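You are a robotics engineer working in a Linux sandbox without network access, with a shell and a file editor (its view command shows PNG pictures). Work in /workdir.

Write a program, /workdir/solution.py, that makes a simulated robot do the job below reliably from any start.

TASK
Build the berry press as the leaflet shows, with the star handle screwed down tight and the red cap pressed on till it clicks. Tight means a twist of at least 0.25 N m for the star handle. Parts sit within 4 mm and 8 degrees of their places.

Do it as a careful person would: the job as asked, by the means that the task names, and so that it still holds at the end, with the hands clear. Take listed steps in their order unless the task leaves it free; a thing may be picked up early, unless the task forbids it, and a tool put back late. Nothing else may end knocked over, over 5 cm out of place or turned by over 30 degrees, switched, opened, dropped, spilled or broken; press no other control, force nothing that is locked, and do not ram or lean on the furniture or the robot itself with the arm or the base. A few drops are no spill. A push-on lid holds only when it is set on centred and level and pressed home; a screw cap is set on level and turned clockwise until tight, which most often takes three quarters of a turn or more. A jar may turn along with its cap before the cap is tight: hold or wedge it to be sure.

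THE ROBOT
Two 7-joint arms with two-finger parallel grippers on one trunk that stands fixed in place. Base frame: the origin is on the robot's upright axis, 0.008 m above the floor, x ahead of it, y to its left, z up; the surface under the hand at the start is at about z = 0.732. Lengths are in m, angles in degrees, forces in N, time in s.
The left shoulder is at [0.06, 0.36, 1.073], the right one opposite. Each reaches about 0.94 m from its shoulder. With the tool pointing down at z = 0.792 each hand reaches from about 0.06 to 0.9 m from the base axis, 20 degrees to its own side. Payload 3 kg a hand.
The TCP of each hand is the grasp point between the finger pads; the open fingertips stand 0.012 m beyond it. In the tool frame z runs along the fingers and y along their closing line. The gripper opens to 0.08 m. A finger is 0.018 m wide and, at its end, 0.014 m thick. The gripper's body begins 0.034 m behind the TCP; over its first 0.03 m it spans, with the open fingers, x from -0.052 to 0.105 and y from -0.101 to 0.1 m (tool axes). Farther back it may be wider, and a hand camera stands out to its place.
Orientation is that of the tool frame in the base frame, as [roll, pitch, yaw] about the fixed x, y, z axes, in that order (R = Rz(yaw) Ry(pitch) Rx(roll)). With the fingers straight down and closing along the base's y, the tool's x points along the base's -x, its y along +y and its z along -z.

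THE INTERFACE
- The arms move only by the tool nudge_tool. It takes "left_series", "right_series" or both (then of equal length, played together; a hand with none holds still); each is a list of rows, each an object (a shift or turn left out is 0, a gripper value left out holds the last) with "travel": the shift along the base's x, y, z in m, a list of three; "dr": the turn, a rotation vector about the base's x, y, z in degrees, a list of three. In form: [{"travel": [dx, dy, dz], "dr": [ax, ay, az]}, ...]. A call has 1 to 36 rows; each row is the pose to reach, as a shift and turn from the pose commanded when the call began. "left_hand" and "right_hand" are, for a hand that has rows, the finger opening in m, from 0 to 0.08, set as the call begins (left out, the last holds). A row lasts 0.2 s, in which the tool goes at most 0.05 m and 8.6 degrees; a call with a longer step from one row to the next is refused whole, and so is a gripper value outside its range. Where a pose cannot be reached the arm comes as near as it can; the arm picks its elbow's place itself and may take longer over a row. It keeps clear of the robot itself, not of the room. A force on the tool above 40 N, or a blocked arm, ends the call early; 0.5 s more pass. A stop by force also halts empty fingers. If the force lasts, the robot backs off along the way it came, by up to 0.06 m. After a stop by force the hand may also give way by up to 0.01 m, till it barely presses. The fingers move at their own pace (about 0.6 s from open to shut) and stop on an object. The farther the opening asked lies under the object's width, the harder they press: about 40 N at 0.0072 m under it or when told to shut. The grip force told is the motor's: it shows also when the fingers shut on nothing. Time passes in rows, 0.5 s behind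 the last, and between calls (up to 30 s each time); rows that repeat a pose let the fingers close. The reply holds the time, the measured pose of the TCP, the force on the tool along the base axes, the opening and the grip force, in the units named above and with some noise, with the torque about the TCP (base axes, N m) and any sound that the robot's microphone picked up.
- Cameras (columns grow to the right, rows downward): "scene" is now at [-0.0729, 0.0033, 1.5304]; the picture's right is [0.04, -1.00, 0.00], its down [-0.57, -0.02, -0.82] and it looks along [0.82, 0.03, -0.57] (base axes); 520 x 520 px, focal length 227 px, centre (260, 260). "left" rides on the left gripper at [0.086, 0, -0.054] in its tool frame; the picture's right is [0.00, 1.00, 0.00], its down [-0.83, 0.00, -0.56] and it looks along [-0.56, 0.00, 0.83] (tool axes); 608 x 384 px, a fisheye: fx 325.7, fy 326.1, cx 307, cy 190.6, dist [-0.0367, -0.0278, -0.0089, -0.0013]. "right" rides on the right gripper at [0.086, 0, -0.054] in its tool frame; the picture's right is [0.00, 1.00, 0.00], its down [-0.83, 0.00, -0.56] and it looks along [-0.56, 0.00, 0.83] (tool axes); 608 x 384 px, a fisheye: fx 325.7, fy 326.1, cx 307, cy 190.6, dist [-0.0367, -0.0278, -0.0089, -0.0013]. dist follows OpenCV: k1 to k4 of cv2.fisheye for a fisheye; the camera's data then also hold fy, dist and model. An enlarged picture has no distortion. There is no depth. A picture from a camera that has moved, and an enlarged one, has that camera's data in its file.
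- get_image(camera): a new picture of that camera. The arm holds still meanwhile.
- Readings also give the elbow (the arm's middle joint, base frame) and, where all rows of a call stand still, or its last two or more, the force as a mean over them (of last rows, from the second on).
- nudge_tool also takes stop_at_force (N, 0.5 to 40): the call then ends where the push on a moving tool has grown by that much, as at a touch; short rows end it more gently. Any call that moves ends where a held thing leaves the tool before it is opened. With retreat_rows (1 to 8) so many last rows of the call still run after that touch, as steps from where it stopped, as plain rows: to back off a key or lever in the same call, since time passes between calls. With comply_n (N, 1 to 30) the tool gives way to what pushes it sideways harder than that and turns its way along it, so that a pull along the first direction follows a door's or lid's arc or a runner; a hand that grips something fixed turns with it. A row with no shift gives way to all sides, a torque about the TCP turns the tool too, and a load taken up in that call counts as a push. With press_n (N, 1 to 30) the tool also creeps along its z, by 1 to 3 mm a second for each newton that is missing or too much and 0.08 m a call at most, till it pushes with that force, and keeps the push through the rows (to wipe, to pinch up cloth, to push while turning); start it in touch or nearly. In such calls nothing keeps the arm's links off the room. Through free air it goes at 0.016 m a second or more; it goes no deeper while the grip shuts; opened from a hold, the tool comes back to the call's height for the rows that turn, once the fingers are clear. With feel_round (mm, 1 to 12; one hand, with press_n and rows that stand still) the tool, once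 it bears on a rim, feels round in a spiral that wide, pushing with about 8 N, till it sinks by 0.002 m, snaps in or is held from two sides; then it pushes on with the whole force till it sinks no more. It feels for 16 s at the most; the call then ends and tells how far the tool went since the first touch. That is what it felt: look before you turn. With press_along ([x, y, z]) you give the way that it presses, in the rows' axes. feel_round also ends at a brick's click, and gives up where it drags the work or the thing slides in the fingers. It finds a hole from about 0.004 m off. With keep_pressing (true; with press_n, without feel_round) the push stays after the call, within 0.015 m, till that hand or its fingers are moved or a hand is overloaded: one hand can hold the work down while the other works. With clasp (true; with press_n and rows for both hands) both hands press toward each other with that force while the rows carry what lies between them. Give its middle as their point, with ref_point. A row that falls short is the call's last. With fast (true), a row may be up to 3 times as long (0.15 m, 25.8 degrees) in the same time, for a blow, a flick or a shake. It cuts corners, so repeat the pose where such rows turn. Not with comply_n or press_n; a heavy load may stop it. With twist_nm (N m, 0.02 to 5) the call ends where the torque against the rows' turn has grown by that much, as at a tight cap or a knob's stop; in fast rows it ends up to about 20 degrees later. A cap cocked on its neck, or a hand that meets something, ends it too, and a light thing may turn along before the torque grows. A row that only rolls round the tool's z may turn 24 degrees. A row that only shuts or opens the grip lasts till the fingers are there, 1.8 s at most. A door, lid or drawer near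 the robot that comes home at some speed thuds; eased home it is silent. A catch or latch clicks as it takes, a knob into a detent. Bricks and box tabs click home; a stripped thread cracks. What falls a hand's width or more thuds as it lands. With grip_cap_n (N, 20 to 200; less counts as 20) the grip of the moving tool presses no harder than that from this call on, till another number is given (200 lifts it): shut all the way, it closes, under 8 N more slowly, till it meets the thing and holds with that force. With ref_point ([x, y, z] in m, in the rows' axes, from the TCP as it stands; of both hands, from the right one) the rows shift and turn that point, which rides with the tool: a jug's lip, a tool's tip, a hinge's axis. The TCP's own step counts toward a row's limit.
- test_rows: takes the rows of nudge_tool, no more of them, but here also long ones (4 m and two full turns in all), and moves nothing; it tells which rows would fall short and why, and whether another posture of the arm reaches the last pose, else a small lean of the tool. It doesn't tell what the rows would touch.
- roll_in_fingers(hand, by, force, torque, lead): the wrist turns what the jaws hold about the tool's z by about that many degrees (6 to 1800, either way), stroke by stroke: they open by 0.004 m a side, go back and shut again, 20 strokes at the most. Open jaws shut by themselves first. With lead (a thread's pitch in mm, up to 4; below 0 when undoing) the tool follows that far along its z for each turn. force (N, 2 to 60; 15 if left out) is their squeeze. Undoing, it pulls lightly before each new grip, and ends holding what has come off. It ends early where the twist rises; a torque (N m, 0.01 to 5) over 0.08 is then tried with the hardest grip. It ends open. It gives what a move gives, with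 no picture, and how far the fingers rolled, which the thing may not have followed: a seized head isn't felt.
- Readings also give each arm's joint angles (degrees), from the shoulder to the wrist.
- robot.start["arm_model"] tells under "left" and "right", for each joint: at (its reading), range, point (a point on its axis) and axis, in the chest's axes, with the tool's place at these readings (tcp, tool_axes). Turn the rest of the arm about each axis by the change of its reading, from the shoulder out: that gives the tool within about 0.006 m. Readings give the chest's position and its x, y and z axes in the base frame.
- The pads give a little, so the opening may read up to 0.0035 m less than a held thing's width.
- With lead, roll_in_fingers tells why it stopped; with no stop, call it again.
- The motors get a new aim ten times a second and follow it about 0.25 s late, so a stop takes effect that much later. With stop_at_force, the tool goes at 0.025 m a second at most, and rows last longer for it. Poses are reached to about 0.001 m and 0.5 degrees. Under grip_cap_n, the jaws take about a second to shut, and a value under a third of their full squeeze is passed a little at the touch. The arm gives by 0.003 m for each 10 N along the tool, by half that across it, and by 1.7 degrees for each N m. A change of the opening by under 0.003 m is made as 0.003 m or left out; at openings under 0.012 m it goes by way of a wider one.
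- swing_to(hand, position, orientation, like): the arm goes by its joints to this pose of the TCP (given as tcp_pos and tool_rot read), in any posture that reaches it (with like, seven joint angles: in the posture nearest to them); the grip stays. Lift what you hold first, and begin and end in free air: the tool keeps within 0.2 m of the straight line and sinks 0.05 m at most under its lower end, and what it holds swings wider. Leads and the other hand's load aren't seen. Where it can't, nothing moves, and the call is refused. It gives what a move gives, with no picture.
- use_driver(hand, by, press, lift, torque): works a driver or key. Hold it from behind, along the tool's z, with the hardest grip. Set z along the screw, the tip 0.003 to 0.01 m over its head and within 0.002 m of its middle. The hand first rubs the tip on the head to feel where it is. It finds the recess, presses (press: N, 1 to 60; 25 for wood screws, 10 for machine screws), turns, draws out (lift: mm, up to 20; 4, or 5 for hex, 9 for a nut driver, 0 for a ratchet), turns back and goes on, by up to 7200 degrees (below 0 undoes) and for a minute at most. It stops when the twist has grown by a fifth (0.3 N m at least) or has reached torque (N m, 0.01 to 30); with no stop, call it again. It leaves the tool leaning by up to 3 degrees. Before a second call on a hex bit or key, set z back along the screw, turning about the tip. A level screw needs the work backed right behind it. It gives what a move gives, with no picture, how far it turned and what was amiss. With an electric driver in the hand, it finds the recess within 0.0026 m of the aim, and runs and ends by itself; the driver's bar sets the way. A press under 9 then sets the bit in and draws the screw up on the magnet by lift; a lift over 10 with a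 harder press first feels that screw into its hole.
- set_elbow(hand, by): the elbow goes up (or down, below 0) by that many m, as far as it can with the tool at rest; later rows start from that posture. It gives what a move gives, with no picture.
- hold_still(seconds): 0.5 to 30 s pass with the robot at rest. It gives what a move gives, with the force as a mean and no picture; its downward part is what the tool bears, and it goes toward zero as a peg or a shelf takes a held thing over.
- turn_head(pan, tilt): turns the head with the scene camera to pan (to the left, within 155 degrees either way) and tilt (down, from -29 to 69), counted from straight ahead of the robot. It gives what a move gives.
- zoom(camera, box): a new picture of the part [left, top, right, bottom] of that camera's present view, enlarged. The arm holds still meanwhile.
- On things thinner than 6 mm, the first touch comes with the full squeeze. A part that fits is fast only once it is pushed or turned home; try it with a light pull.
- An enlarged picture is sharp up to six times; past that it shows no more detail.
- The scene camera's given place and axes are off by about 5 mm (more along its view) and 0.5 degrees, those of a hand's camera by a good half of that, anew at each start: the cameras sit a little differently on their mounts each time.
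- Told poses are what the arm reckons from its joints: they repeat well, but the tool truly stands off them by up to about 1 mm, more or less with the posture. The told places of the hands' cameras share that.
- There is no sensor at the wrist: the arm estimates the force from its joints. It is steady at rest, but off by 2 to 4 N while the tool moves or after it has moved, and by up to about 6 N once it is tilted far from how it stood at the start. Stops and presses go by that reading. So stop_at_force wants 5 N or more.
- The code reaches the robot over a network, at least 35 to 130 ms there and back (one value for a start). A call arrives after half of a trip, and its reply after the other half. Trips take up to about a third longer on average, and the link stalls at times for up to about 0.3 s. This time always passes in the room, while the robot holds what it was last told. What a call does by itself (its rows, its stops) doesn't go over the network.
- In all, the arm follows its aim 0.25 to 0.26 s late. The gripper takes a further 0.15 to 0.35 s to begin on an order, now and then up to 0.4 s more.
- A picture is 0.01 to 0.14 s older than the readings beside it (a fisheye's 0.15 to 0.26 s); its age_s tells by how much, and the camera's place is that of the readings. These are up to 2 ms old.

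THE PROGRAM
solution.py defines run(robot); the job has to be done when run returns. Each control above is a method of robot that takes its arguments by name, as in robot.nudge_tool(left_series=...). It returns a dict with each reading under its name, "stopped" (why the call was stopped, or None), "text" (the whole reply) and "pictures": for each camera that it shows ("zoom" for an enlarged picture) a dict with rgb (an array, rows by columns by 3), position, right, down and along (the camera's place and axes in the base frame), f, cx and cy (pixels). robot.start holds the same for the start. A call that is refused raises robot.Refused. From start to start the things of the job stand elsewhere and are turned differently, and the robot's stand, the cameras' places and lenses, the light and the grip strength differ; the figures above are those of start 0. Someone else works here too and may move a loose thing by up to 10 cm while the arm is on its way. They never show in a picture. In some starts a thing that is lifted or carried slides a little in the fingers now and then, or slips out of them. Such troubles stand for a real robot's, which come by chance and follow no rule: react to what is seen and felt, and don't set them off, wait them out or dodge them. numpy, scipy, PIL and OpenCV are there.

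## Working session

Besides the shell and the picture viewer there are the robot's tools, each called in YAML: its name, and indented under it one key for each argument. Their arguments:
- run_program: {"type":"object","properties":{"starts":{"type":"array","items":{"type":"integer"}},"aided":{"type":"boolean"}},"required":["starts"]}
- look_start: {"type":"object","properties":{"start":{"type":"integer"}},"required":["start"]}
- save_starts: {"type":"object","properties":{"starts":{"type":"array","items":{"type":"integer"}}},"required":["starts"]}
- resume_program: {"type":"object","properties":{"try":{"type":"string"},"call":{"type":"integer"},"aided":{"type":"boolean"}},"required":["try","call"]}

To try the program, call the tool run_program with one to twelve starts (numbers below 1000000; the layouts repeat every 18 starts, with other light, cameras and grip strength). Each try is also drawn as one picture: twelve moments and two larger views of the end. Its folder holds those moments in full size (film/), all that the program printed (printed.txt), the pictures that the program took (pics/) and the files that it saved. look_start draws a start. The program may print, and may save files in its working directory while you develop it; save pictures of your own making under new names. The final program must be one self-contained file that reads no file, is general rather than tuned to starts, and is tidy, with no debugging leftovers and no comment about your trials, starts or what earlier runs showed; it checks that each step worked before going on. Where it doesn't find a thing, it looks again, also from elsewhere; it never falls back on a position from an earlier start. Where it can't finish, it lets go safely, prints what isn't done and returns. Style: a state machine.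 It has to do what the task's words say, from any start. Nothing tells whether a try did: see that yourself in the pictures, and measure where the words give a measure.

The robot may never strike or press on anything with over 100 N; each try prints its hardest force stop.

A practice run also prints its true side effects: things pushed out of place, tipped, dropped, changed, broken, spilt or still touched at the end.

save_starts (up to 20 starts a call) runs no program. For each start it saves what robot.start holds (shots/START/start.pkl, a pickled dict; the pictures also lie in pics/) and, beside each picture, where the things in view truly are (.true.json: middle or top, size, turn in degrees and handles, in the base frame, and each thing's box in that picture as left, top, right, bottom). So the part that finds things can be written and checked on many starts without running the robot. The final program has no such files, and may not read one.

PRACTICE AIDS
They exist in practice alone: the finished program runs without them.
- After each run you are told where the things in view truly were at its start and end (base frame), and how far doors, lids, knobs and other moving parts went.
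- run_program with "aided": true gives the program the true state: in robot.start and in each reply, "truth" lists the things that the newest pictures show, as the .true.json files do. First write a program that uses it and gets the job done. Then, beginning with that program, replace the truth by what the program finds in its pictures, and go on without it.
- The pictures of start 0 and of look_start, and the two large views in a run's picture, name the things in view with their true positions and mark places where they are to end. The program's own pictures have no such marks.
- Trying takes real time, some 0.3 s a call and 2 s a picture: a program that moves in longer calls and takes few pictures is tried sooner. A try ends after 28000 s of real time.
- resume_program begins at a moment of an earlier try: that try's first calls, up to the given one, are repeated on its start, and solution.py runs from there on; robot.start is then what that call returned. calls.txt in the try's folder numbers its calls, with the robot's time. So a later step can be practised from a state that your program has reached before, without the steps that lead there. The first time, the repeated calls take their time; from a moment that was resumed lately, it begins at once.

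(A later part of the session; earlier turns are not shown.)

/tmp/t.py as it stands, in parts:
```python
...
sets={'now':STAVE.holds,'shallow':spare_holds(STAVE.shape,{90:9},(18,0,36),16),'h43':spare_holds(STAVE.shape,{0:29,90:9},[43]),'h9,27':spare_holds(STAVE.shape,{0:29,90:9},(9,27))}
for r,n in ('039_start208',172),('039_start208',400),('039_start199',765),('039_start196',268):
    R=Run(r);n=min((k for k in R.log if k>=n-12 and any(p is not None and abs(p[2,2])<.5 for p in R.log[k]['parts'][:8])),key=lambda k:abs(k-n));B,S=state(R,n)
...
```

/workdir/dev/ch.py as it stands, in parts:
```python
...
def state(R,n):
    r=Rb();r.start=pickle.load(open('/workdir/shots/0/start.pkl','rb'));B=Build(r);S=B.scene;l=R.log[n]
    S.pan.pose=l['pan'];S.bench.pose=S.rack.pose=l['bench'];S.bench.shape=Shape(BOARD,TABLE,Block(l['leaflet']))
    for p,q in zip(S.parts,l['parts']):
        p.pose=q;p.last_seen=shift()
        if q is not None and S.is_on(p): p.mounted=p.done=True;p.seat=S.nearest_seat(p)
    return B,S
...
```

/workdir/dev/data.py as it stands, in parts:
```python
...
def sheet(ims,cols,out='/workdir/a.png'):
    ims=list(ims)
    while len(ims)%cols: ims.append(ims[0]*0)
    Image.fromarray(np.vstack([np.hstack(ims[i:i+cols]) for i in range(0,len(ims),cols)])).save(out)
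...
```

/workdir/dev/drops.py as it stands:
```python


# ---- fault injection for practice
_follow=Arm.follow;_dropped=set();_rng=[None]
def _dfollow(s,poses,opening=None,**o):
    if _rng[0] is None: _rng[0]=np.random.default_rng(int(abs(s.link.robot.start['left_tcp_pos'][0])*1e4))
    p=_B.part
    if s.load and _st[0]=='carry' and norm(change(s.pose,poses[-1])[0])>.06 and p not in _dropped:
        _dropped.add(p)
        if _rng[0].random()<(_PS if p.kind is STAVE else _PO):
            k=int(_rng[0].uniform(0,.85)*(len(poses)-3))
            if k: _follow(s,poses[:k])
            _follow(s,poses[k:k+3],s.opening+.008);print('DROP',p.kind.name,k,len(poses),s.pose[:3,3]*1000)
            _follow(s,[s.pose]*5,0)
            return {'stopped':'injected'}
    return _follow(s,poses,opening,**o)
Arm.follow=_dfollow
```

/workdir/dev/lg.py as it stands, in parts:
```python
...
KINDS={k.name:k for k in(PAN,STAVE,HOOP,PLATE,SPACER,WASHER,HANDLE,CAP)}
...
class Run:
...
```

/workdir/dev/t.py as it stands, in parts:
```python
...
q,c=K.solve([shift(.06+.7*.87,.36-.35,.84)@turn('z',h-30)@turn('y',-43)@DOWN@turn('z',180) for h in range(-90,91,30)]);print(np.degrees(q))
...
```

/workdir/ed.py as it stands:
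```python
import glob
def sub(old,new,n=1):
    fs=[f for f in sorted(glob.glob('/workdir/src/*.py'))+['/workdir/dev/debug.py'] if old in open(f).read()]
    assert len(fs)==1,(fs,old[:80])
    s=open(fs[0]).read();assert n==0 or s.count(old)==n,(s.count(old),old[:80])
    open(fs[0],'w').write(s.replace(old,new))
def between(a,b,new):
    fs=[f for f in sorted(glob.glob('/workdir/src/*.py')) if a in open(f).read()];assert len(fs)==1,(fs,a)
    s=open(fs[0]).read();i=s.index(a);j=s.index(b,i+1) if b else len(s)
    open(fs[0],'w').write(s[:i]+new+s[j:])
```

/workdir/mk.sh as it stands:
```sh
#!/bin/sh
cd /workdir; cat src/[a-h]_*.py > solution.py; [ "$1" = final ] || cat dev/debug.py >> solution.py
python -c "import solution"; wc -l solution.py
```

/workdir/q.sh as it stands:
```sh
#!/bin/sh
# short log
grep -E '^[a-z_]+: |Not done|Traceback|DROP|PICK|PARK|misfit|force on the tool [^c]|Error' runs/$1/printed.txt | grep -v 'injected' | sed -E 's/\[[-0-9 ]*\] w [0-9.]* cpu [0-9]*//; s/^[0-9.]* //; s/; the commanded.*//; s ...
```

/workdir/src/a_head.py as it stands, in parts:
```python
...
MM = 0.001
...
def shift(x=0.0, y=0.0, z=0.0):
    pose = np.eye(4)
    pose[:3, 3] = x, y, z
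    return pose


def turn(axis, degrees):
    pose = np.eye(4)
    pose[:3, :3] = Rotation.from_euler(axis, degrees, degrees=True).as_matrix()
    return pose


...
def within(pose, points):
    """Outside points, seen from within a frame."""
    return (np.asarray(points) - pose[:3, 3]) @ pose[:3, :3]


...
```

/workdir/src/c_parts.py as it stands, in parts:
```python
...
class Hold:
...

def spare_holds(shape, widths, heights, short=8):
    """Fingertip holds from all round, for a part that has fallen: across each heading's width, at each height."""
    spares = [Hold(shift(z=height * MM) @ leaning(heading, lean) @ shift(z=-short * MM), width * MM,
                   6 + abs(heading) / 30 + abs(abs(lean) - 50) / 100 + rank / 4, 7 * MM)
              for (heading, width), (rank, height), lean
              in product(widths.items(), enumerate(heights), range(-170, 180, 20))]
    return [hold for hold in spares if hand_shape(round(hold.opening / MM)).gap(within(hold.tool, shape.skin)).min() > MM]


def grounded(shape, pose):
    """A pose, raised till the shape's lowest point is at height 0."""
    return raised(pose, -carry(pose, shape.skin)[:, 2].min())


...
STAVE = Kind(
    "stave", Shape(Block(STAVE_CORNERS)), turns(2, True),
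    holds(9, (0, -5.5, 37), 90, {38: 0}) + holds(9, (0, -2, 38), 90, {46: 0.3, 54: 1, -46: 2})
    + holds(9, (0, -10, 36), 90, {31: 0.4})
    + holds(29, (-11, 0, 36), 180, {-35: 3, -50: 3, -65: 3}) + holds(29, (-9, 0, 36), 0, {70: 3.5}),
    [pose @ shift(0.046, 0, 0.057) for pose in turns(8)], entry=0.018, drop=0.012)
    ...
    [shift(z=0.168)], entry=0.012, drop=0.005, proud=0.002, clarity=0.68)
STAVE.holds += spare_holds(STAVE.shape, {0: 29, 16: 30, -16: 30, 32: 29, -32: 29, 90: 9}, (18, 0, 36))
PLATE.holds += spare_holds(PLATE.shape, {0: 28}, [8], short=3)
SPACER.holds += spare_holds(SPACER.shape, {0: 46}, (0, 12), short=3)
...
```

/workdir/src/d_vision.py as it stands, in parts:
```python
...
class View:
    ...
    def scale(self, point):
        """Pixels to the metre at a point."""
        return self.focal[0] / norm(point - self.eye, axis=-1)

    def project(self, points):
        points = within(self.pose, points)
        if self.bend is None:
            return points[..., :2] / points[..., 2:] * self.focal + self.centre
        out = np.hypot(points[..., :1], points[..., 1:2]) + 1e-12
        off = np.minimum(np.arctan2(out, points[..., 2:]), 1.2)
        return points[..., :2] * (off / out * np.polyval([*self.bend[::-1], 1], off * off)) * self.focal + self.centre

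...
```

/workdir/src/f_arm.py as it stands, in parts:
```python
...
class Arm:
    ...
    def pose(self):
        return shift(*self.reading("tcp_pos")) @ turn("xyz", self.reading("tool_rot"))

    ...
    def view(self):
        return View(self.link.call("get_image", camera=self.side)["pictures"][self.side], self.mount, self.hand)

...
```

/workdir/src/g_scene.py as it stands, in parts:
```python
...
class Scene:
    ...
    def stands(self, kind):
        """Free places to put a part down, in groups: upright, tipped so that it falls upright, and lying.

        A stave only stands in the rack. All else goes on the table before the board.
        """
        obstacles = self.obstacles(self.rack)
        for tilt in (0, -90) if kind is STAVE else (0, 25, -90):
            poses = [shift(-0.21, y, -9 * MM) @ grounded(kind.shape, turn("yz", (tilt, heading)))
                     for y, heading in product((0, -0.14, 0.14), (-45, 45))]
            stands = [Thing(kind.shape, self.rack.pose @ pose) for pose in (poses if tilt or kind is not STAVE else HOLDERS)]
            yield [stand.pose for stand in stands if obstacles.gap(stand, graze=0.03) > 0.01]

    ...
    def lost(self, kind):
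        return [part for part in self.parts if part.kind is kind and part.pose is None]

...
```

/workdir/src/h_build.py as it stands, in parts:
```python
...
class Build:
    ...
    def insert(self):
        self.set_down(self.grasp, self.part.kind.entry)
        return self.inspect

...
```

View /workdir/a.png

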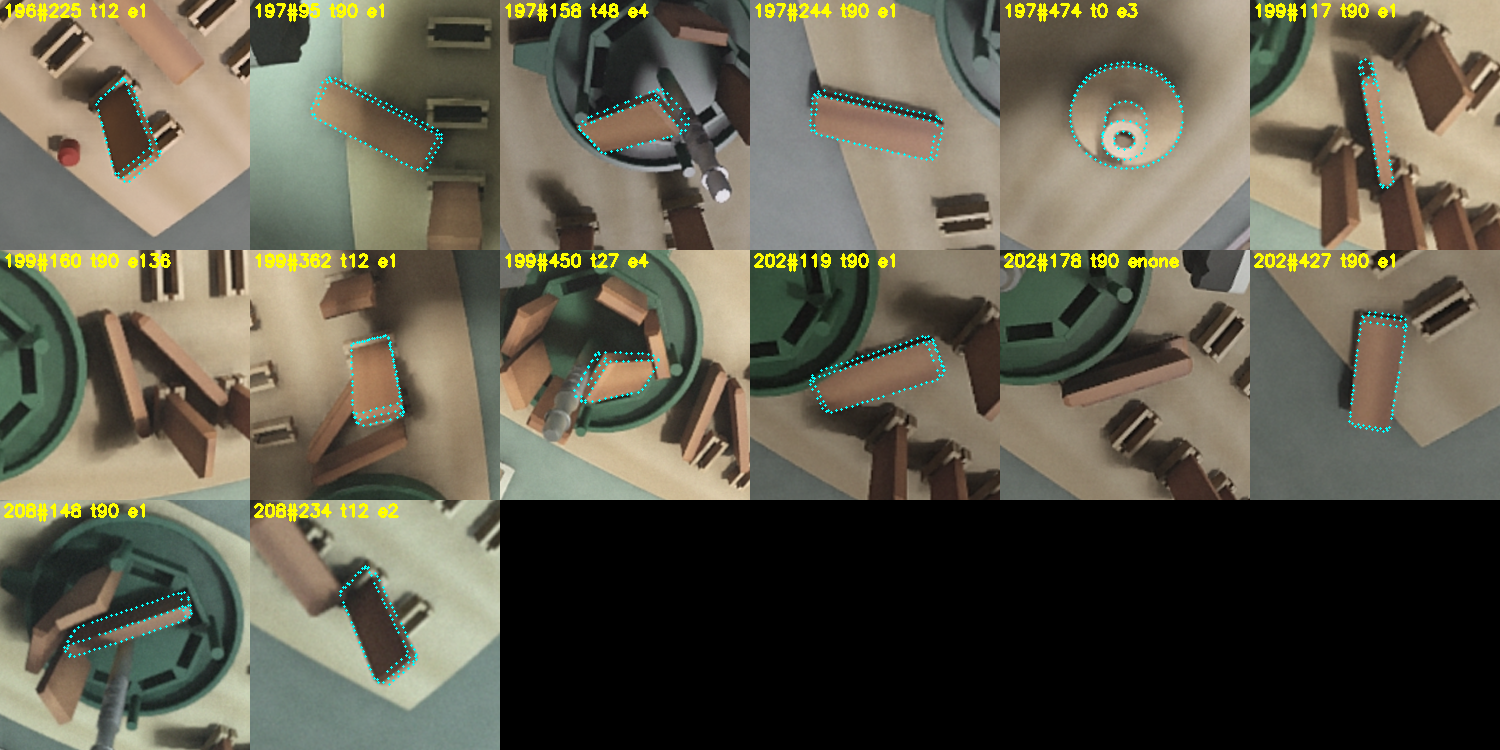

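```bash
cd /workdir && export OMP_NUM_THREADS=1; sed -i "s/,('039_start208',400)//" /tmp/t.py; time python /tmp/t.py 2>&1 | cut -c1-220 | tail
```

```text
039_start208 171 [-10.2   -4.42  43.72] [ 0.01  1.   -0.  ] {'now': False, 'shallow': True, 'h43': False, 'h9,27': False} NONE 1s
039_start199 763 [-108.15    7.49   16.19] [0.   1.   0.01] {'now': False, 'shallow': True, 'h43': False, 'h9,27': False} NONE 1s
039_start199 763 [-151.44    4.96   14.63] [-0.01  1.   -0.  ] {'now': True, 'shallow': True, 'h43': False, 'h9,27': True} r cost 9.45+1.89 w9 lean 70 toollean 20 lift 3 goal 1 1s
039_start196 267 [-232.22  -10.55    4.06] [-1.   -0.01  0.01] {'now': False, 'shallow': False, 'h43': True, 'h9,27': True} NONE 1s
real	0m22.870s
user	0m22.774s
sys	0m0.096s
```

View /workdir/a.png

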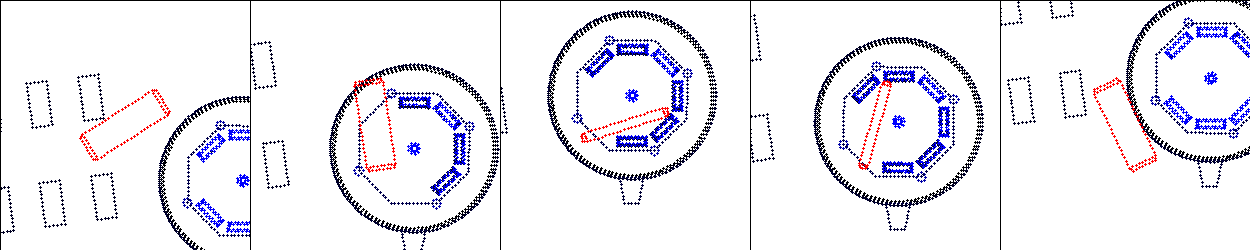

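```bash
cd /workdir && export OMP_NUM_THREADS=1; python - <<'E'
from ed import *
sub('''def spare_holds(shape, widths, heights, short=8):''','''def spare_holds(shape, widths, heights, aside=0, short=8):''')
sub('''[Hold(shift(z=height * MM) @ leaning''','''[Hold(shift(0, aside * MM, height * MM) @ leaning''')
sub('''STAVE.holds += spare_holds(STAVE.shape, {0: 29, 16: 30, -16: 30, 32: 29, -32: 29, 90: 9}, (18, 0, 36))
''','''STAVE.holds += spare_holds(STAVE.shape, {0: 29, 16: 30, -16: 30, 32: 29, -32: 29, 90: 9}, (18, 27, 0, 35, 9, 42))
STAVE.holds += spare_holds(STAVE.shape, {90: 9}, (18, 30, 0, 40), aside=8)
''')
sub('''            poses = [shift(-0.21, y, -9 * MM) @ grounded(kind.shape, turn("yz", (tilt, heading)))
                     for y, heading in product((0, -0.14, 0.14), (-45, 45))]''',
'''            poses = [shift(-0.21, y, -9 * MM) @ grounded(kind.shape, turn("zyz", (roll, tilt, heading)))
                     for y, heading, roll in product((0, -0.14, 0.14), (-45, 45), (0, 90) if kind is STAVE else [0])]''')
E
./mk.sh; for r in 199 202; do grep -B3 'approach: the stave is not' runs/039_start$r/printed.txt | cut -c1-150; done; grep -E '#(19[0-9]|20[0-9]) fit stave' runs/039_start202/printed.txt | cut -c1-150 | head
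```

```text
1774 solution.py
      #186 fit stave v2 q0.64 moved [-0.8 -0.1 -1. ] [ 2.3 -0.2  0.7] tilt 73/0 err [-33.6  36.4 -36.5]
382.5 # 186 APPROACH stave l [  35   -3  -12  145  -23   22 -136] w 0.08 cpu 183 
      #189 fit stave v1 q0.15 moved [ 0.6 -4.   4. ] [1.9 0.5 0.5] tilt 57/0 err [-36.   24.5 -19.6]
approach: the stave is not where it should be
--
      #219 fit stave v2 q0.68 moved [5.4 2.  2.4] [ 1.9 -6.2  6.1] tilt 35/0 err [ 163.9 -100.2  -20.4]
489.7 # 219 APPROACH stave r [  17   31    3  102  -59   15 -107] w 0.08 cpu 260 
      #222 fit stave v1 q0.38 moved [-2.8  2.6  2.9] [-1.5 -0.1 -1.9] tilt 54/0 err [155.6 -86.5 -18.5]
approach: the stave is not where it should be
--
      misfit [0.2 0.5 0.1] | -0 0 0
755.8 # 295 APPROACH stave l [ 42  38 -29  96  61  54  76] w 0.08 cpu 395 
      #298 fit stave v1 q0.54 moved [-5.2  0.6 -5.3] [-4.5  2.5  6.5] tilt 76/90 err [-6.6 -0.4  6.3]
approach: the stave is not where it should be
781.6 # 292 APPROACH stave r [ 17  45  36  88 -66  75 -55] w 0.08 cpu 369 
      #297 fit stave v1 q0.57 moved [-0.7  1.8  0.5] [ 0.1 -0.1 -0.2] tilt 90/90 err [ 0.   0.3 -0.5]
      #300 fit stave v2 q0.54 moved [-1.6  0.1  0.1] [-0.6  0.9 -0. ] tilt 90/90 err [-1.6  0.4 -0.4]
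approach: the stave is not where it should be
```

```bash
cd /workdir && ./mk.sh; cat dev/drops.py >> solution.py; echo '_PS,_PO=.25,.15' >> solution.py
```

```text
1774 solution.py
```

run_program:
  starts: [226,209,210,211,203,204,205,206]
  aided: true

```text
start 226: the program ran to its end; ended at 1593 s after 561 calls; force stops 0; side effects: none; picture: runs/040_start226/film.png
truly, at the start (base frame, m): berry press pan middle [0.733, 0.03, 0.829], turned 3.0 degrees; oak stave middle [0.821, 0.165, 0.789], turned -92.0 degrees; oak stave middle [0.823, 0.217, 0.789], turned -92.0 degrees; oak stave middle [0.825, 0.269, 0.789], turned -92.0 degrees; oak stave middle [0.827, 0.321, 0.789], turned -92.0 degrees; oak stave middle [0.721, 0.168, 0.789], turned -92.0 degrees; oak stave middle [0.723, 0.22, 0.789], turned -92.0 degrees; oak stave middle [0.725, 0.272, 0.789], turned -92.0 degrees; oak stave middle [0.727, 0.324, 0.789], turned -92.0 degrees; basket hoop middle [0.815, -0.16, 0.753], turned -92.0 degrees; pressing plate middle [0.799, -0.337, 0.765], turned 52.0 degrees; spacer block middle [0.66, -0.163, 0.766], turned -15.0 degrees; thrust washer middle [0.641, -0.302, 0.749], turned -4.0 degrees; star handle middle [0.629, -0.377, 0.747], turned -157.0 degrees; spindle cap middle [0.623, 0.253, 0.743], turned 87.0 degrees; press parts board middle [0.766, 0.022, 0.746], turned -92.0 degrees
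truly, at the end (base frame, m): berry press pan middle [0.733, 0.03, 0.829], turned 3.0 degrees; oak stave middle [0.735, -0.004, 0.801], turned -87.0 degrees; oak stave middle [0.766, 0.011, 0.801], turned -42.0 degrees; oak stave middle [0.686, 0.039, 0.801], turned -176.0 degrees; oak stave middle [0.778, 0.045, 0.801], turned -176.0 degrees; oak stave middle [0.698, 0.073, 0.801], turned 138.0 degrees; oak stave middle [0.729, 0.088, 0.801], turned -87.0 degrees; oak stave middle [0.701, 0.008, 0.801], turned -132.0 degrees; oak stave middle [0.829, 0.081, 0.748], turned 180.0 degrees; basket hoop middle [0.815, -0.16, 0.753], turned -92.0 degrees; pressing plate middle [0.799, -0.337, 0.765], turned 52.0 degrees; spacer block middle [0.66, -0.163, 0.766], turned -15.0 degrees; thrust washer middle [0.641, -0.302, 0.749], turned -4.0 degrees; star handle middle [0.629, -0.377, 0.747], turned -157.0 degrees; spindle cap middle [0.623, 0.253, 0.743], turned 87.0 degrees

start 209: the program ran to its end; ended at 2859 s after 1201 calls; force stops 0; side effects: none; picture: runs/040_start209/film.png
truly, at the start (base frame, m): berry press pan middle [0.687, -0.039, 0.843], turned -174.0 degrees; oak stave middle [0.703, 0.109, 0.803], turned -88.0 degrees; oak stave middle [0.701, 0.161, 0.803], turned -88.0 degrees; oak stave middle [0.699, 0.213, 0.803], turned -88.0 degrees; oak stave middle [0.696, 0.265, 0.803], turned -88.0 degrees; oak stave middle [0.603, 0.105, 0.803], turned -88.0 degrees; oak stave middle [0.601, 0.157, 0.803], turned -88.0 degrees; oak stave middle [0.599, 0.209, 0.803], turned -88.0 degrees; oak stave middle [0.597, 0.261, 0.803], turned -88.0 degrees; basket hoop middle [0.751, -0.221, 0.767], turned 94.0 degrees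; pressing plate middle [0.762, -0.429, 0.778], turned 24.0 degrees; spacer block middle [0.574, -0.197, 0.78], turned 99.0 degrees; thrust washer middle [0.528, -0.128, 0.76], turned 124.0 degrees; star handle middle [0.536, -0.441, 0.761], turned 87.0 degrees; spindle cap middle [0.788, 0.239, 0.759], turned 54.0 degrees; press parts board middle [0.658, -0.038, 0.76], turned -88.0 degrees
truly, at the end (base frame, m): berry press pan middle [0.65, -0.041, 0.843], turned -159.0 degrees; oak stave middle [0.697, -0.036, 0.815], turned -158.0 degrees; oak stave middle [0.612, -0.034, 0.815], turned 157.0 degrees; oak stave middle [0.673, -0.01, 0.815], turned -114.0 degrees; oak stave middle [0.638, -0.011, 0.815], turned -68.0 degrees; oak stave middle [0.611, -0.069, 0.815], turned 21.0 degrees; oak stave middle [0.696, -0.07, 0.815], turned -24.0 degrees; oak stave middle [0.636, -0.095, 0.815], turned 66.0 degrees; oak stave middle [0.671, -0.095, 0.815], turned 111.0 degrees; basket hoop middle [0.656, -0.053, 0.833], turned 107.0 degrees; pressing plate middle [0.654, -0.052, 0.809], turned 30.0 degrees; spacer block middle [0.103, -0.168, 0.068], turned 98.0 degrees; thrust washer middle [0.527, -0.128, 0.76], turned 124.0 degrees; star handle middle [0.536, -0.441, 0.761], turned 87.0 degrees; spindle cap middle [0.788, 0.239, 0.759], turned 54.0 degrees

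start 210: the program ran to its end; ended at 1410 s after 600 calls; force stops 0; side effects: none; picture: runs/040_start210/film.png
truly, at the start (base frame, m): berry press pan middle [0.646, 0.051, 0.829], turned -92.0 degrees; oak stave middle [0.708, 0.195, 0.789], turned -92.0 degrees; oak stave middle [0.71, 0.246, 0.789], turned -92.0 degrees; oak stave middle [0.711, 0.298, 0.789], turned -92.0 degrees; oak stave middle [0.713, 0.35, 0.789], turned -92.0 degrees; oak stave middle [0.608, 0.198, 0.789], turned -92.0 degrees; oak stave middle [0.61, 0.25, 0.789], turned -92.0 degrees; oak stave middle [0.611, 0.302, 0.789], turned -92.0 degrees; oak stave middle [0.613, 0.354, 0.789], turned -92.0 degrees; basket hoop middle [0.703, -0.13, 0.753], turned -92.0 degrees; pressing plate middle [0.672, -0.356, 0.762], turned 67.0 degrees; spacer block middle [0.51, -0.068, 0.763], turned 97.0 degrees; thrust washer middle [0.775, -0.285, 0.747], turned 178.0 degrees; star handle middle [0.546, -0.261, 0.756], turned 133.0 degrees; spindle cap middle [0.662, 0.255, 0.754], turned -72.0 degrees; berry press leaflet middle [0.915, -0.242, 0.868], turned -90.0 degrees
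truly, at the end (base frame, m): berry press pan middle [0.647, 0.051, 0.829], turned -92.0 degrees; oak stave middle [0.613, 0.053, 0.801], turned 178.0 degrees; oak stave middle [0.653, 0.15, 0.748], turned -27.0 degrees; oak stave middle [0.627, 0.084, 0.801], turned 134.0 degrees; oak stave middle [0.692, 0.083, 0.801], turned -137.0 degrees; oak stave middle [0.705, 0.05, 0.801], turned -2.0 degrees; oak stave middle [0.625, 0.019, 0.801], turned -137.0 degrees; oak stave middle [0.69, 0.017, 0.801], turned 133.0 degrees; oak stave middle [0.657, 0.005, 0.801], turned 88.0 degrees; basket hoop middle [0.703, -0.131, 0.753], turned -92.0 degrees; pressing plate middle [0.672, -0.356, 0.762], turned 67.0 degrees; spacer block middle [0.51, -0.068, 0.763], turned 97.0 degrees; thrust washer middle [0.775, -0.285, 0.747], turned 178.0 degrees; star handle middle [0.546, -0.261, 0.756], turned 133.0 degrees; spindle cap middle [0.662, 0.255, 0.754], turned -73.0 degrees

start 211: the program ran to its end; ended at 1194 s after 578 calls; force stops 0; side effects: none; picture: runs/040_start211/film.png
truly, at the start (base frame, m): berry press pan middle [0.675, 0.019, 0.843], turned -93.0 degrees; oak stave middle [0.74, 0.161, 0.803], turned -93.0 degrees; oak stave middle [0.742, 0.213, 0.803], turned -93.0 degrees; oak stave middle [0.745, 0.264, 0.803], turned -93.0 degrees; oak stave middle [0.748, 0.316, 0.803], turned -93.0 degrees; oak stave middle [0.64, 0.166, 0.803], turned -93.0 degrees; oak stave middle [0.643, 0.218, 0.803], turned -93.0 degrees; oak stave middle [0.645, 0.27, 0.803], turned -93.0 degrees; oak stave middle [0.648, 0.322, 0.803], turned -93.0 degrees; basket hoop middle [0.766, -0.18, 0.767], turned -2.0 degrees; pressing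 plate middle [0.754, -0.31, 0.779], turned -1.0 degrees; spacer block middle [0.658, -0.221, 0.78], turned -153.0 degrees; thrust washer middle [0.629, -0.374, 0.761], turned -78.0 degrees; star handle middle [0.627, -0.301, 0.77], turned 133.0 degrees; spindle cap middle [0.687, 0.404, 0.768], turned 93.0 degrees; berry press leaflet middle [0.955, -0.194, 0.882], turned -93.0 degrees
truly, at the end (base frame, m): berry press pan middle [0.675, 0.018, 0.843], turned -93.0 degrees; oak stave middle [0.734, 0.016, 0.815], turned 177.0 degrees; oak stave middle [0.69, 0.064, 0.815], turned -93.0 degrees; oak stave middle [0.656, 0.051, 0.815], turned -48.0 degrees; oak stave middle [0.721, 0.049, 0.815], turned -138.0 degrees; oak stave middle [0.653, -0.013, 0.815], turned 43.0 degrees; oak stave middle [0.642, 0.02, 0.815], turned -3.0 degrees; oak stave middle [0.718, -0.016, 0.815], turned 132.0 degrees; oak stave middle [0.685, -0.028, 0.815], turned 88.0 degrees; basket hoop middle [0.687, 0.019, 0.833], turned -81.0 degrees; pressing plate middle [0.687, 0.018, 0.809], turned -139.0 degrees; spacer block middle [0.687, 0.018, 0.852], turned 25.0 degrees; thrust washer middle [0.687, 0.018, 0.879], turned 3.0 degrees; star handle middle [0.687, 0.018, 0.896], turned -177.0 degrees; spindle cap middle [0.687, 0.018, 0.927], turned 43.0 degrees

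start 203: the program ran to its end; ended at 2927 s after 1028 calls; force stops 0; side effects: none; picture: runs/040_start203/film.png
truly, at the start (base frame, m): berry press pan middle [0.656, -0.03, 0.833], turned -95.0 degrees; oak stave middle [0.725, 0.11, 0.793], turned -95.0 degrees; oak stave middle [0.73, 0.161, 0.793], turned -95.0 degrees; oak stave middle [0.734, 0.213, 0.793], turned -95.0 degrees; oak stave middle [0.739, 0.265, 0.793], turned -95.0 degrees; oak stave middle [0.626, 0.118, 0.793], turned -95.0 degrees; oak stave middle [0.63, 0.17, 0.793], turned -95.0 degrees; oak stave middle [0.635, 0.222, 0.793], turned -95.0 degrees; oak stave middle [0.639, 0.274, 0.793], turned -95.0 degrees; basket hoop middle [0.702, -0.215, 0.757], turned -95.0 degrees; pressing plate middle [0.657, -0.436, 0.766], turned 7.0 degrees; spacer block middle [0.589, -0.196, 0.77], turned -179.0 degrees; thrust washer middle [0.532, -0.189, 0.753], turned -169.0 degrees; star handle middle [0.702, -0.342, 0.76], turned -5.0 degrees; spindle cap middle [0.813, 0.297, 0.758], turned 83.0 degrees; press parts board middle [0.663, -0.03, 0.75], turned -95.0 degrees
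truly, at the end (base frame, m): berry press pan middle [0.656, -0.03, 0.833], turned -95.0 degrees; oak stave middle [0.749, 0.041, 0.752], turned -29.0 degrees; oak stave middle [0.622, -0.027, 0.805], turned 175.0 degrees; oak stave middle [0.638, 0.004, 0.805], turned 130.0 degrees; oak stave middle [0.632, -0.061, 0.805], turned 40.0 degrees; oak stave middle [0.697, -0.066, 0.805], turned 130.0 degrees; oak stave middle [0.672, 0.015, 0.805], turned 85.0 degrees; oak stave middle [0.713, -0.035, 0.805], turned -5.0 degrees; oak stave middle [0.664, -0.077, 0.805], turned 85.0 degrees; basket hoop middle [0.702, -0.215, 0.757], turned -95.0 degrees; pressing plate middle [0.657, -0.436, 0.766], turned 7.0 degrees; spacer block middle [0.589, -0.196, 0.77], turned -179.0 degrees; thrust washer middle [0.532, -0.189, 0.753], turned -169.0 degrees; star handle middle [0.702, -0.342, 0.76], turned -5.0 degrees; spindle cap middle [0.813, 0.297, 0.758], turned 83.0 degrees

start 204: the program ran to its end; ended at 2102 s after 773 calls; force stops 0; side effects: none; picture: runs/040_start204/film.png
truly, at the start (base frame, m): berry press pan middle [0.647, -0.011, 0.838], turned -95.0 degrees; oak stave middle [0.716, 0.129, 0.798], turned -95.0 degrees; oak stave middle [0.72, 0.181, 0.798], turned -95.0 degrees; oak stave middle [0.724, 0.232, 0.798], turned -95.0 degrees; oak stave middle [0.728, 0.284, 0.798], turned -95.0 degrees; oak stave middle [0.616, 0.137, 0.798], turned -95.0 degrees; oak stave middle [0.62, 0.189, 0.798], turned -95.0 degrees; oak stave middle [0.624, 0.241, 0.798], turned -95.0 degrees; oak stave middle [0.629, 0.292, 0.798], turned -95.0 degrees; basket hoop middle [0.694, -0.196, 0.762], turned -95.0 degrees; pressing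 plate middle [0.704, -0.42, 0.772], turned 174.0 degrees; spacer block middle [0.488, -0.274, 0.771], turned -145.0 degrees; thrust washer middle [0.598, -0.252, 0.758], turned 15.0 degrees; star handle middle [0.577, -0.147, 0.765], turned -72.0 degrees; spindle cap middle [0.765, 0.333, 0.763], turned -8.0 degrees; berry press leaflet middle [0.878, -0.317, 0.877], turned -94.0 degrees
truly, at the end (base frame, m): berry press pan middle [0.647, -0.011, 0.838], turned -95.0 degrees; oak stave middle [0.623, -0.042, 0.81], turned -140.0 degrees; oak stave middle [0.629, 0.023, 0.81], turned 130.0 degrees; oak stave middle [0.663, 0.034, 0.81], turned -95.0 degrees; oak stave middle [0.694, 0.018, 0.81], turned -140.0 degrees; oak stave middle [0.613, -0.008, 0.81], turned 175.0 degrees; oak stave middle [0.705, -0.016, 0.81], turned -5.0 degrees; oak stave middle [0.688, -0.046, 0.81], turned 130.0 degrees; oak stave middle [0.655, -0.058, 0.81], turned 86.0 degrees; basket hoop middle [0.658, -0.011, 0.828], turned -82.0 degrees; pressing plate middle [0.659, -0.012, 0.804], turned 23.0 degrees; spacer block middle [0.659, -0.013, 0.847], turned 133.0 degrees; thrust washer middle [0.659, -0.013, 0.874], turned -5.0 degrees; star handle middle [0.659, -0.012, 0.891], turned -114.0 degrees; spindle cap middle [0.659, -0.012, 0.921], turned -28.0 degrees

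start 205: the program ran to its end; ended at 2105 s after 687 calls; force stops 1, the hardest at 40 N; side effects: none; picture: runs/040_start205/film.png
truly, at the start (base frame, m): berry press pan middle [0.774, 0.068, 0.838], turned -96.0 degrees; oak stave middle [0.845, 0.207, 0.798], turned -96.0 degrees; oak stave middle [0.851, 0.258, 0.798], turned -96.0 degrees; oak stave middle [0.856, 0.31, 0.798], turned -96.0 degrees; oak stave middle [0.861, 0.362, 0.798], turned -96.0 degrees; oak stave middle [0.746, 0.217, 0.798], turned -96.0 degrees; oak stave middle [0.751, 0.269, 0.798], turned -96.0 degrees; oak stave middle [0.757, 0.32, 0.798], turned -96.0 degrees; oak stave middle [0.762, 0.372, 0.798], turned -96.0 degrees; basket hoop middle [0.822, -0.151, 0.762], turned -40.0 degrees; pressing plate middle [0.81, -0.3, 0.774], turned -138.0 degrees; spacer block middle [0.689, -0.115, 0.775], turned -61.0 degrees; thrust washer middle [0.633, -0.18, 0.758], turned 103.0 degrees; star handle middle [0.642, -0.293, 0.765], turned 106.0 degrees; spindle cap middle [0.693, 0.45, 0.763], turned -2.0 degrees
truly, at the end (base frame, m): berry press pan middle [0.737, 0.086, 0.838], turned -80.0 degrees; oak stave middle [0.757, 0.043, 0.81], turned -80.0 degrees; oak stave middle [0.704, 0.08, 0.81], turned -170.0 degrees; oak stave middle [0.794, 0.096, 0.81], turned -170.0 degrees; oak stave middle [0.746, 0.18, 0.767], turned 92.0 degrees; oak stave middle [0.711, 0.115, 0.81], turned 145.0 degrees; oak stave middle [0.741, 0.134, 0.81], turned -80.0 degrees; oak stave middle [0.722, 0.051, 0.81], turned -125.0 degrees; oak stave middle [0.786, 0.062, 0.81], turned -35.0 degrees; basket hoop middle [0.822, -0.151, 0.762], turned -40.0 degrees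; pressing plate middle [0.81, -0.299, 0.774], turned -138.0 degrees; spacer block middle [0.689, -0.115, 0.775], turned -61.0 degrees; thrust washer middle [0.633, -0.18, 0.758], turned 103.0 degrees; star handle middle [0.641, -0.293, 0.765], turned 106.0 degrees; spindle cap middle [0.692, 0.45, 0.763], turned -2.0 degrees

start 206: the program ran to its end; ended at 1901 s after 945 calls; force stops 1, the hardest at 40 N; side effects: none; picture: runs/040_start206/film.png
truly, at the start (base frame, m): berry press pan middle [0.696, -0.06, 0.83], turned -94.0 degrees; oak stave middle [0.763, 0.08, 0.79], turned -94.0 degrees; oak stave middle [0.767, 0.132, 0.79], turned -94.0 degrees; oak stave middle [0.771, 0.184, 0.79], turned -94.0 degrees; oak stave middle [0.775, 0.236, 0.79], turned -94.0 degrees; oak stave middle [0.664, 0.088, 0.79], turned -94.0 degrees; oak stave middle [0.668, 0.139, 0.79], turned -94.0 degrees; oak stave middle [0.671, 0.191, 0.79], turned -94.0 degrees; oak stave middle [0.675, 0.243, 0.79], turned -94.0 degrees; basket hoop middle [0.745, -0.244, 0.754], turned -94.0 degrees; pressing plate middle [0.719, -0.466, 0.764], turned 178.0 degrees; spacer block middle [0.587, -0.236, 0.767], turned -123.0 degrees; thrust washer middle [0.738, -0.364, 0.75], turned 55.0 degrees; star handle middle [0.628, -0.424, 0.757], turned 23.0 degrees; spindle cap middle [0.666, 0.326, 0.755], turned -112.0 degrees; press parts board middle [0.703, -0.061, 0.747], turned -94.0 degrees
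truly, at the end (base frame, m): berry press pan middle [0.68, -0.049, 0.83], turned -101.0 degrees; oak stave middle [0.737, -0.06, 0.802], turned -11.0 degrees; oak stave middle [0.718, -0.09, 0.802], turned -56.0 degrees; oak stave middle [0.666, -0.013, 0.802], turned 124.0 degrees; oak stave middle [0.701, -0.006, 0.802], turned -101.0 degrees; oak stave middle [0.683, -0.097, 0.802], turned 79.0 degrees; oak stave middle [0.654, -0.077, 0.802], turned -146.0 degrees; oak stave middle [0.648, -0.043, 0.802], turned -10.0 degrees; oak stave middle [0.73, -0.025, 0.802], turned -146.0 degrees; basket hoop middle [0.693, -0.05, 0.82], turned 173.0 degrees; pressing plate middle [0.691, -0.052, 0.796], turned -136.0 degrees; spacer block middle [0.688, -0.17, 0.767], turned -85.0 degrees; thrust washer middle [0.738, -0.364, 0.75], turned 55.0 degrees; star handle middle [0.628, -0.424, 0.757], turned 23.0 degrees; spindle cap middle [0.666, 0.326, 0.755], turned -112.0 degrees
```

```bash
cd /workdir; for r in 226 209 210 211 203 204 205 206; do echo "== $r"; ./q.sh 040_start$r 120 | grep -v -E 'PICK|^OK|PARK' | uniq -c | sed 's/^ *1 //;s/^ *//' ; done
```

```text
== 226
inspect: the stave is not where it should be
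DROP stave 36 52 [751.7 124.5 965.2]
9 drag: neither arm gets there
Not done: stave, hoop, pressing plate, spacer, washer, star handle, red cap
== 209
DROP stave 24 39 [ 623.3  -31.6 1028.9]
park: the stave needs another grip
DROP spacer 6 13 [637.2 -80.6 999.2]
9 find: the spacer is not to be seen
Not done: spacer, washer, star handle, red cap
== 210
DROP stave 24 51 [692.3 159.9 965.1]
DROP stave 8 40 [684.9 251.3 964.5]
inspect: the stave is 0 mm beside and 8 mm above its seat
10 drag: the stave had to be slid into the open
Not done: stave, hoop, pressing plate, spacer, washer, star handle, red cap
== 211
carry: nudge_tool was refused: row 1 steps farther than a row can; nothing moved
carry: the stave is not in the fingers
carry: the washer could not be lined up with its seat
== 203
DROP stave 0 29 [635.5 118.4 979.7]
DROP stave 12 19 [622.2 -17.3 918.3]
carry: the stave is not in the fingers
park: the stave needs another grip
approach: the stave is not where it should be
DROP stave 28 40 [656.7  39.8 967.9]
2 park: the stave needs another grip
DROP stave 4 19 [ 698.8  157.4 1020.6]
park: the stave needs another grip
carry: the left hand did not arrive: the held thing left the tool
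find: the stave is not to be seen
8 drag: the stave had to be slid into the open
Not done: stave, hoop, pressing plate, spacer, washer, star handle, red cap
== 204
DROP stave 29 40 [642.5  40.4 974.4]
DROP pressing plate 9 19 [ 676.5 -160.5  993.6]
approach: the spacer is not where it should be
carry: the right hand did not arrive: the held thing left the tool
carry: the star handle is not in the fingers
2 find: the star handle is not to be seen
== 205
DROP stave 6 15 [785.8 161.5 975.4]
630.2 # 319 nudge_tool ['stops so far: 1, the hardest at 40 N', 'the force on the tool passed its limit at 40 N (the 
9 drag: the stave had to be slid into the open
Not done: stave, hoop, pressing plate, spacer, washer, star handle, red cap
== 206
calibrate: the views of the pan do not agree
168.2 # 113 nudge_tool ['stops so far: 1, the hardest at 40 N', 'the force on the tool passed its limit at 40 N (the 
DROP stave 8 15 [671.2 -94.  939.9]
DROP stave 0 20 [681.2 190.6 966.2]
DROP stave 11 34 [687.5 131.5 965. ]
inspect: the stave is 0 mm beside and 5 mm above its seat
DROP stave 0 15 [768.5 234.7 965.8]
DROP hoop 20 40 [ 711.9 -105.8  975.8]
DROP spacer 6 14 [ 656.7 -113.8  986.1]
9 drag: the spacer had to be slid into the open
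Not done: spacer, washer, star handle, red cap
```

```bash
cd /workdir && export OMP_NUM_THREADS=1; cat > dev/last.py <<'E'
import sys;sys.path.insert(0,'dev')
from ch import *
def last(r,name='stave',k=-1):
    R=Run(r);F=[f for f in R.fits if f['name']==name and len(f['views'])==2 and f['q']>.65 and f['state']=='find' and abs(f['pose'][2,2])<.9]
    n=sorted({f['n'] for f in F})[k];f=max((f for f in F if f['n']==n),key=lambda f:f['q']);B,S=state(R,n);p=S.lost(KINDS[name])[0];p.pose=f['pose'];B.part=p
    return R,f,B,S,p
if __name__=='__main__':
    ims=[]
    for r in sys.argv[1:]:
        R,f,B,S,p=last(r);print(r,f['n'],within(S.pan.pose,p.place)*1000,p.pose[2,:3])
        v=R.view(f['views'][0]);c=v.project(p.place);k=330/(0.22*v.scale(p.place));ims.append(cv2.warpAffine(v.rgb,np.array([[-k,0,165+k*c[0]],[0,-k,165+k*c[1]]]),(330,330),flags=cv2.INTER_CUBIC))
    sheet(ims,4)
E
python dev/last.py 040_start226 040_start210 040_start203 040_start205 2>&1 | tail -5 | cut -c1-200
```

```text
040_start226 557 [100.72  34.44   5.99] [-1.   -0.08 -0.02]
040_start210 592 [-99.47  -8.85   5.45] [1.   0.09 0.02]
040_start203 1020 [-79.77  75.98   5.5 ] [-1.    0.04  0.  ]
040_start205 679 [-88.56  13.98  13.8 ] [-0.07  1.    0.01]
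```

View /workdir/a.png

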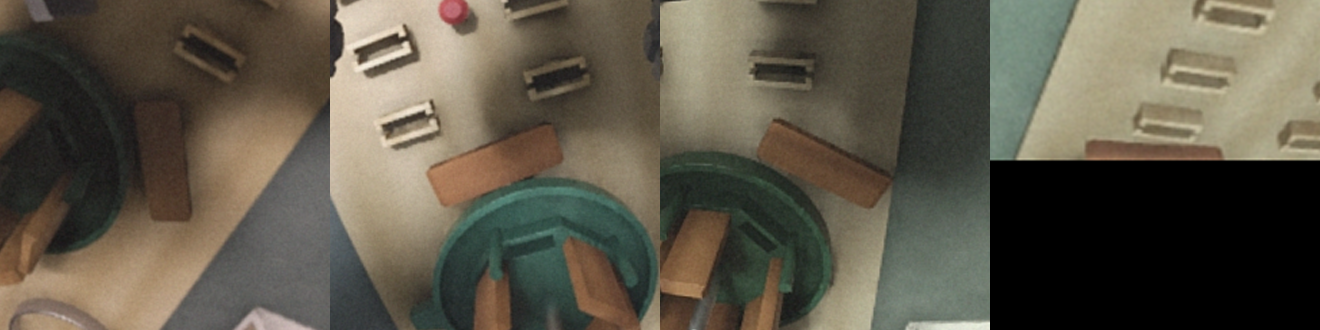

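```bash
cd /workdir && for r in 210 203 205 206; do echo == $r; grep -B1 '^drag:' runs/040_start$r/printed.txt | grep nudge | sed -E 's/\[.stopped[^]]*\]//' | head -4 | cut -c1-200;  n=$(grep -B1 '^drag:' runs/040_start$r/printed.txt | grep nudge | head -1 | awk '{print $3}'); grep -E "^ *($((n+1)))[ :.]" runs/040_start$r/calls.txt | cut -c1-250; done; grep -B6 -A6 '# 113 nudge' runs/040_start206/printed.txt | cut -c1-260; grep -B5 -A5 'was refused' runs/040_start211/printed.txt | cut -c1-200; grep -B22 'lined up' runs/040_start211/printed.txt | cut -c1-150
```

```text
== 210
    645.7 # 355 nudge_tool  [0.6446, 0.1492, 0.7657] [0.6, -1.9, 0.1] 0.0
    761.9 # 387 nudge_tool  [0.6476, 0.1513, 0.7655] [1.1, -0.6, 1.8] 0.0
    830.4 # 411 nudge_tool  [0.6489, 0.1501, 0.7656] [-0.5, -0.2, 0.5] 0.0
    898.9 # 435 nudge_tool  [0.6495, 0.1507, 0.7655] [-0.2, 1.5, 2.2] 0.0
356 646.9 s nudge_tool
== 203
    2084.9 # 793 nudge_tool  [0.7495, 0.0397, 0.7686] [1.5, -0.4, 0.5] 0.0
    2154.7 # 819 nudge_tool  [0.7492, 0.0391, 0.7688] [1.9, 0.7, 0.6] 0.0
    2224.3 # 845 nudge_tool  [0.7498, 0.0392, 0.7685] [1.8, 0.1, 0.4] 0.0
    2445.2 # 900 nudge_tool  [0.7498, 0.0403, 0.7684] [1.7, -0.8, 1.0] 0.0
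794 2086.2 s nudge_tool
== 205
    631.4 # 320 nudge_tool ['stops so far: 1, the hardest at 40 N'] [0.7462, 0.1805, 0.7961] [-1.3, 1.4, 8.0] 0.0002
    954.8 # 389 nudge_tool ['stops so far: 1, the hardest at 40 N'] [0.7457, 0.1798, 0.7962] [-3.2, 2.5, 8.7] 0.0
    1272.5 # 458 nudge_tool ['stops so far: 1, the hardest at 40 N'] [0.7455, 0.1786, 0.796] [0.6, -0.1, 5.6] 0.0
    1382.0 # 490 nudge_tool ['stops so far: 1, the hardest at 40 N'] [0.7459, 0.1801, 0.7959] [-0.5, 1.7, 5.3] 0.0
321 634.0 s nudge_tool
== 206
    1375.6 # 697 nudge_tool ['stops so far: 1, the hardest at 40 N'] [0.6875, -0.1706, 0.8011] [-1.3, 1.9, 7.4] 0.0
    1434.8 # 727 nudge_tool ['stops so far: 1, the hardest at 40 N'] [0.687, -0.1711, 0.8011] [-1.4, -2.8, 8.4] 0.0
    1494.5 # 757 nudge_tool ['stops so far: 1, the hardest at 40 N'] [0.6875, -0.1711, 0.8013] [-3.2, -1.6, 7.6] 0.0
    1547.3 # 783 nudge_tool ['stops so far: 1, the hardest at 40 N'] [0.6879, -0.1706, 0.8011] [-0.7, 0.0, 7.4] 0.0
698 1377.8 s nudge_tool
76.1 # 63 CALIBRATE  l [-38 -29  16 147   8  62 -28] w 0.0799 cpu 14 
    76.1 # 64 test_rows ['left hand would fall short: row 18 (row 18: the arm is stretched; short by 0.012 m and 1.0 degrees; another posture of the arm reaches the last pose)'] None None None
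    91.0 # 71 set_elbow [] [0.7077, 0.0475, 0.9375] [-0.3, 0.0, -4.2] 0.0799
    111.3 # 81 set_elbow [] [0.4201, 0.5005, 1.0695] [-0.1, 0.6, -1.8] 0.0799
137.7 # 106 ARRANGE  l [-24 -28   2 147   1  61 -22] w 0.0799 cpu 29 
      #109 fit pan v1 q0.91 moved [-0.9 -0.6 -0.1] [ 0.  0. -0.] tilt 0/0 err [-1.2 -1.2 -0.9]
    168.2 # 113 nudge_tool ['stops so far: 1, the hardest at 40 N', 'stopped in row 8 (left hand): the force on the tool passed its limit at 40 N (the readings are from after the stop)'] [0.6934, -0.0521, 0.8533] [-2.3, 0.9, -1.0] 0.0176
    169.8 # 114 nudge_tool ['stops so far: 1, the hardest at 40 N'] [0.6921, -0.0519, 0.8516] [-1.4, 1.2, -1.7] 0.0252
    171.6 # 115 nudge_tool ['stops so far: 1, the hardest at 40 N'] [0.692, -0.0517, 0.9615] [-0.8, -0.2, -1.6] 0.0252
    173.9 # 117 nudge_tool ['stops so far: 1, the hardest at 40 N'] [0.643, -0.1376, 1.0412] [-0.9, 2.2, -0.9] 0.0799
    176.4 # 120 nudge_tool ['stops so far: 1, the hardest at 40 N'] [0.6006, -0.019, 1.0426] [-0.5, -0.3, -1.5] 0.0799
      #121 fit pan v2 q0.85 moved [-2.  1. -0.] [0.  0.  8.1] tilt 0/0 err [-1.7 -0.6 -0.8]
176.4 # 121 APPROACH stave l [ 14  16  32 112 -71  54 -72] w 0.0799 cpu 32 
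146.4 # 94 CARRY stave l [12 44  6 79  2 86 14] w 0.009 cpu 28 
      #95 fit stave v1 q0.83 moved [0.2 0.  0.1] [0.  0.  0.1] tilt 1/1 err [1.4 0.9 0.6]
      #95 fit stave v1 q0.86 moved [ 1.2 -0.2  0.3] [0.2 1.1 0.5] tilt 1/1 err [0.5 0.7 0.9]
      #95 fit stave v1 q0.86 moved [ 1.1 -0.3  0.3] [0.2 1.1 0.7] tilt 0/1 err [0.5 0.6 0.9]
    150.1 # 97 nudge_tool ['heard: thud', 'stopped in row 13 (left hand): the held thing left the tool'] [0.6787, 0.0756, 1.0287] [-0.4, -1.0, 0.2] 0.0
carry: nudge_tool was refused: row 1 steps farther than a row can; nothing moved
150.1 # 97 RECOVER stave l [ 19  37  14  70 -20  90 -29] w 0.0 cpu 29 
153.3 # 99 FIND stave l [ 20  37  14  64 -20  95 -31] w 0.0059 cpu 29 
      #119 fit stave v2 q0.85 moved [-3.7  0.6  3.6] [ 0.4 -0.6 -2.2] tilt 90/90 err [ 0.1  0.6 -0.1]
      #119 fit stave v2 q0.80 moved [-3.6  0.5  3.6] [ 0.3 -0.8 -2.2] tilt 90/90 err [ 0.1  0.5 -0.1]
174.6 # 119 APPROACH stave l [ 38  25   6 112 -74  60 -51] w 0.0801 cpu 74 
      #452 fit washer v1 q0.93 moved [-0.1 -0.5  0.6] [0.3 2.8 0.4] tilt 34/32 err [-0.3  0.6 -0.7]
      #452 fit washer v1 q0.93 moved [-0.2 -0.7  0.7] [1.  3.  2.1] tilt 33/32 err [-0.2  0.6 -0.8]
      #455 fit washer v1 q0.90 moved [ 0.3  0.1 -0.6] [-0.  0. -0.] tilt 0/4 err [-0.6  0.6  0.2]
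      #455 fit washer v1 q0.94 moved [ 0.5 -0.2 -0.9] [0.1 6.6 0.1] tilt 7/4 err [-0.5  1.   0.5]
      #455 fit washer v1 q0.94 moved [ 0.6 -0.3 -1. ] [ 0.5  7.3 -1.3] tilt 7/4 err [-0.5  1.   0.6]
      #455 fit pan v1 q0.91 moved [-0.2  0.8 -0. ] [-0. -0.  0.] tilt 0/0 err [-0.   1.1  0.4]
      #457 fit washer v1 q0.90 moved [-0.7 -0.5 -0.3] [ 0.  -0.   0.1] tilt 0/4 err [-0.8  0.8  0.2]
      #457 fit washer v1 q0.88 moved [-1.7 -0.5 -0.1] [ 0.3 -5.1  0.4] tilt 5/4 err [-1.2  1.2 -0.7]
      #457 fit washer v1 q0.87 moved [-2.5 -0.8  0.1] [ 1.4 -9.1  1.9] tilt 10/4 err [-1.3  1.7 -1.4]
      #457 fit pan v1 q0.90 moved [ 0.5 -0.1  0. ] [-0. -0.  0.] tilt 0/0 err [0.4 1.  0.5]
      #459 fit washer v1 q0.91 moved [0.7 0.4 0.8] [-0.   0.1 -0.1] tilt 0/4 err [0.1 0.6 0.5]
      #459 fit washer v1 q0.94 moved [0.8 0.1 0.6] [-0.1  7.3 -0.1] tilt 7/4 err [0.2 1.  0.7]
      #459 fit washer v1 q0.94 moved [1.1 0.  0.5] [-1.6  7.2 -1.5] tilt 8/4 err [0.4 1.  0.9]
      #459 fit pan v1 q0.89 moved [ 0.  0. -0.] [-0.  -0.  -0.1] tilt 0/0 err [0.5 1.  0.4]
      #461 fit washer v1 q0.87 moved [-0.6 -0.5 -0.6] [ 0.  -0.   0.1] tilt 0/5 err [-0.   0.9 -0.4]
      #461 fit washer v1 q0.93 moved [ 1.1 -0.5 -0.9] [0.3 8.1 0.3] tilt 8/5 err [0.6 0.2 1. ]
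      #461 fit washer v1 q0.92 moved [ 0.7 -0.9 -0.7] [0.3 8.1 3. ] tilt 9/5 err [0.8 0.5 0.7]
      #461 fit pan v1 q0.92 moved [ 0.1  0.2 -0. ] [-0.   0.  -0.1] tilt 0/0 err [0.5 1.2 0.4]
      #463 fit washer v1 q0.91 moved [0.8 0.4 0.7] [-0.   0.1 -0. ] tilt 0/4 err [-0.1  0.3  0.1]
      #463 fit washer v1 q0.95 moved [1.  0.2 0.1] [-0.2  7.4 -0.2] tilt 7/4 err [-0.2  0.7  0.7]
      #463 fit washer v1 q0.96 moved [0.8 0.2 0.3] [-2.4  6.4 -1.1] tilt 7/4 err [-0.2  0.7  0.5]
      #463 fit pan v1 q0.90 moved [-1.  -0.5  0. ] [-0.  -0.  -0.1] tilt 0/0 err [-0.5  0.7  0.5]
carry: the washer could not be lined up with its seat
```

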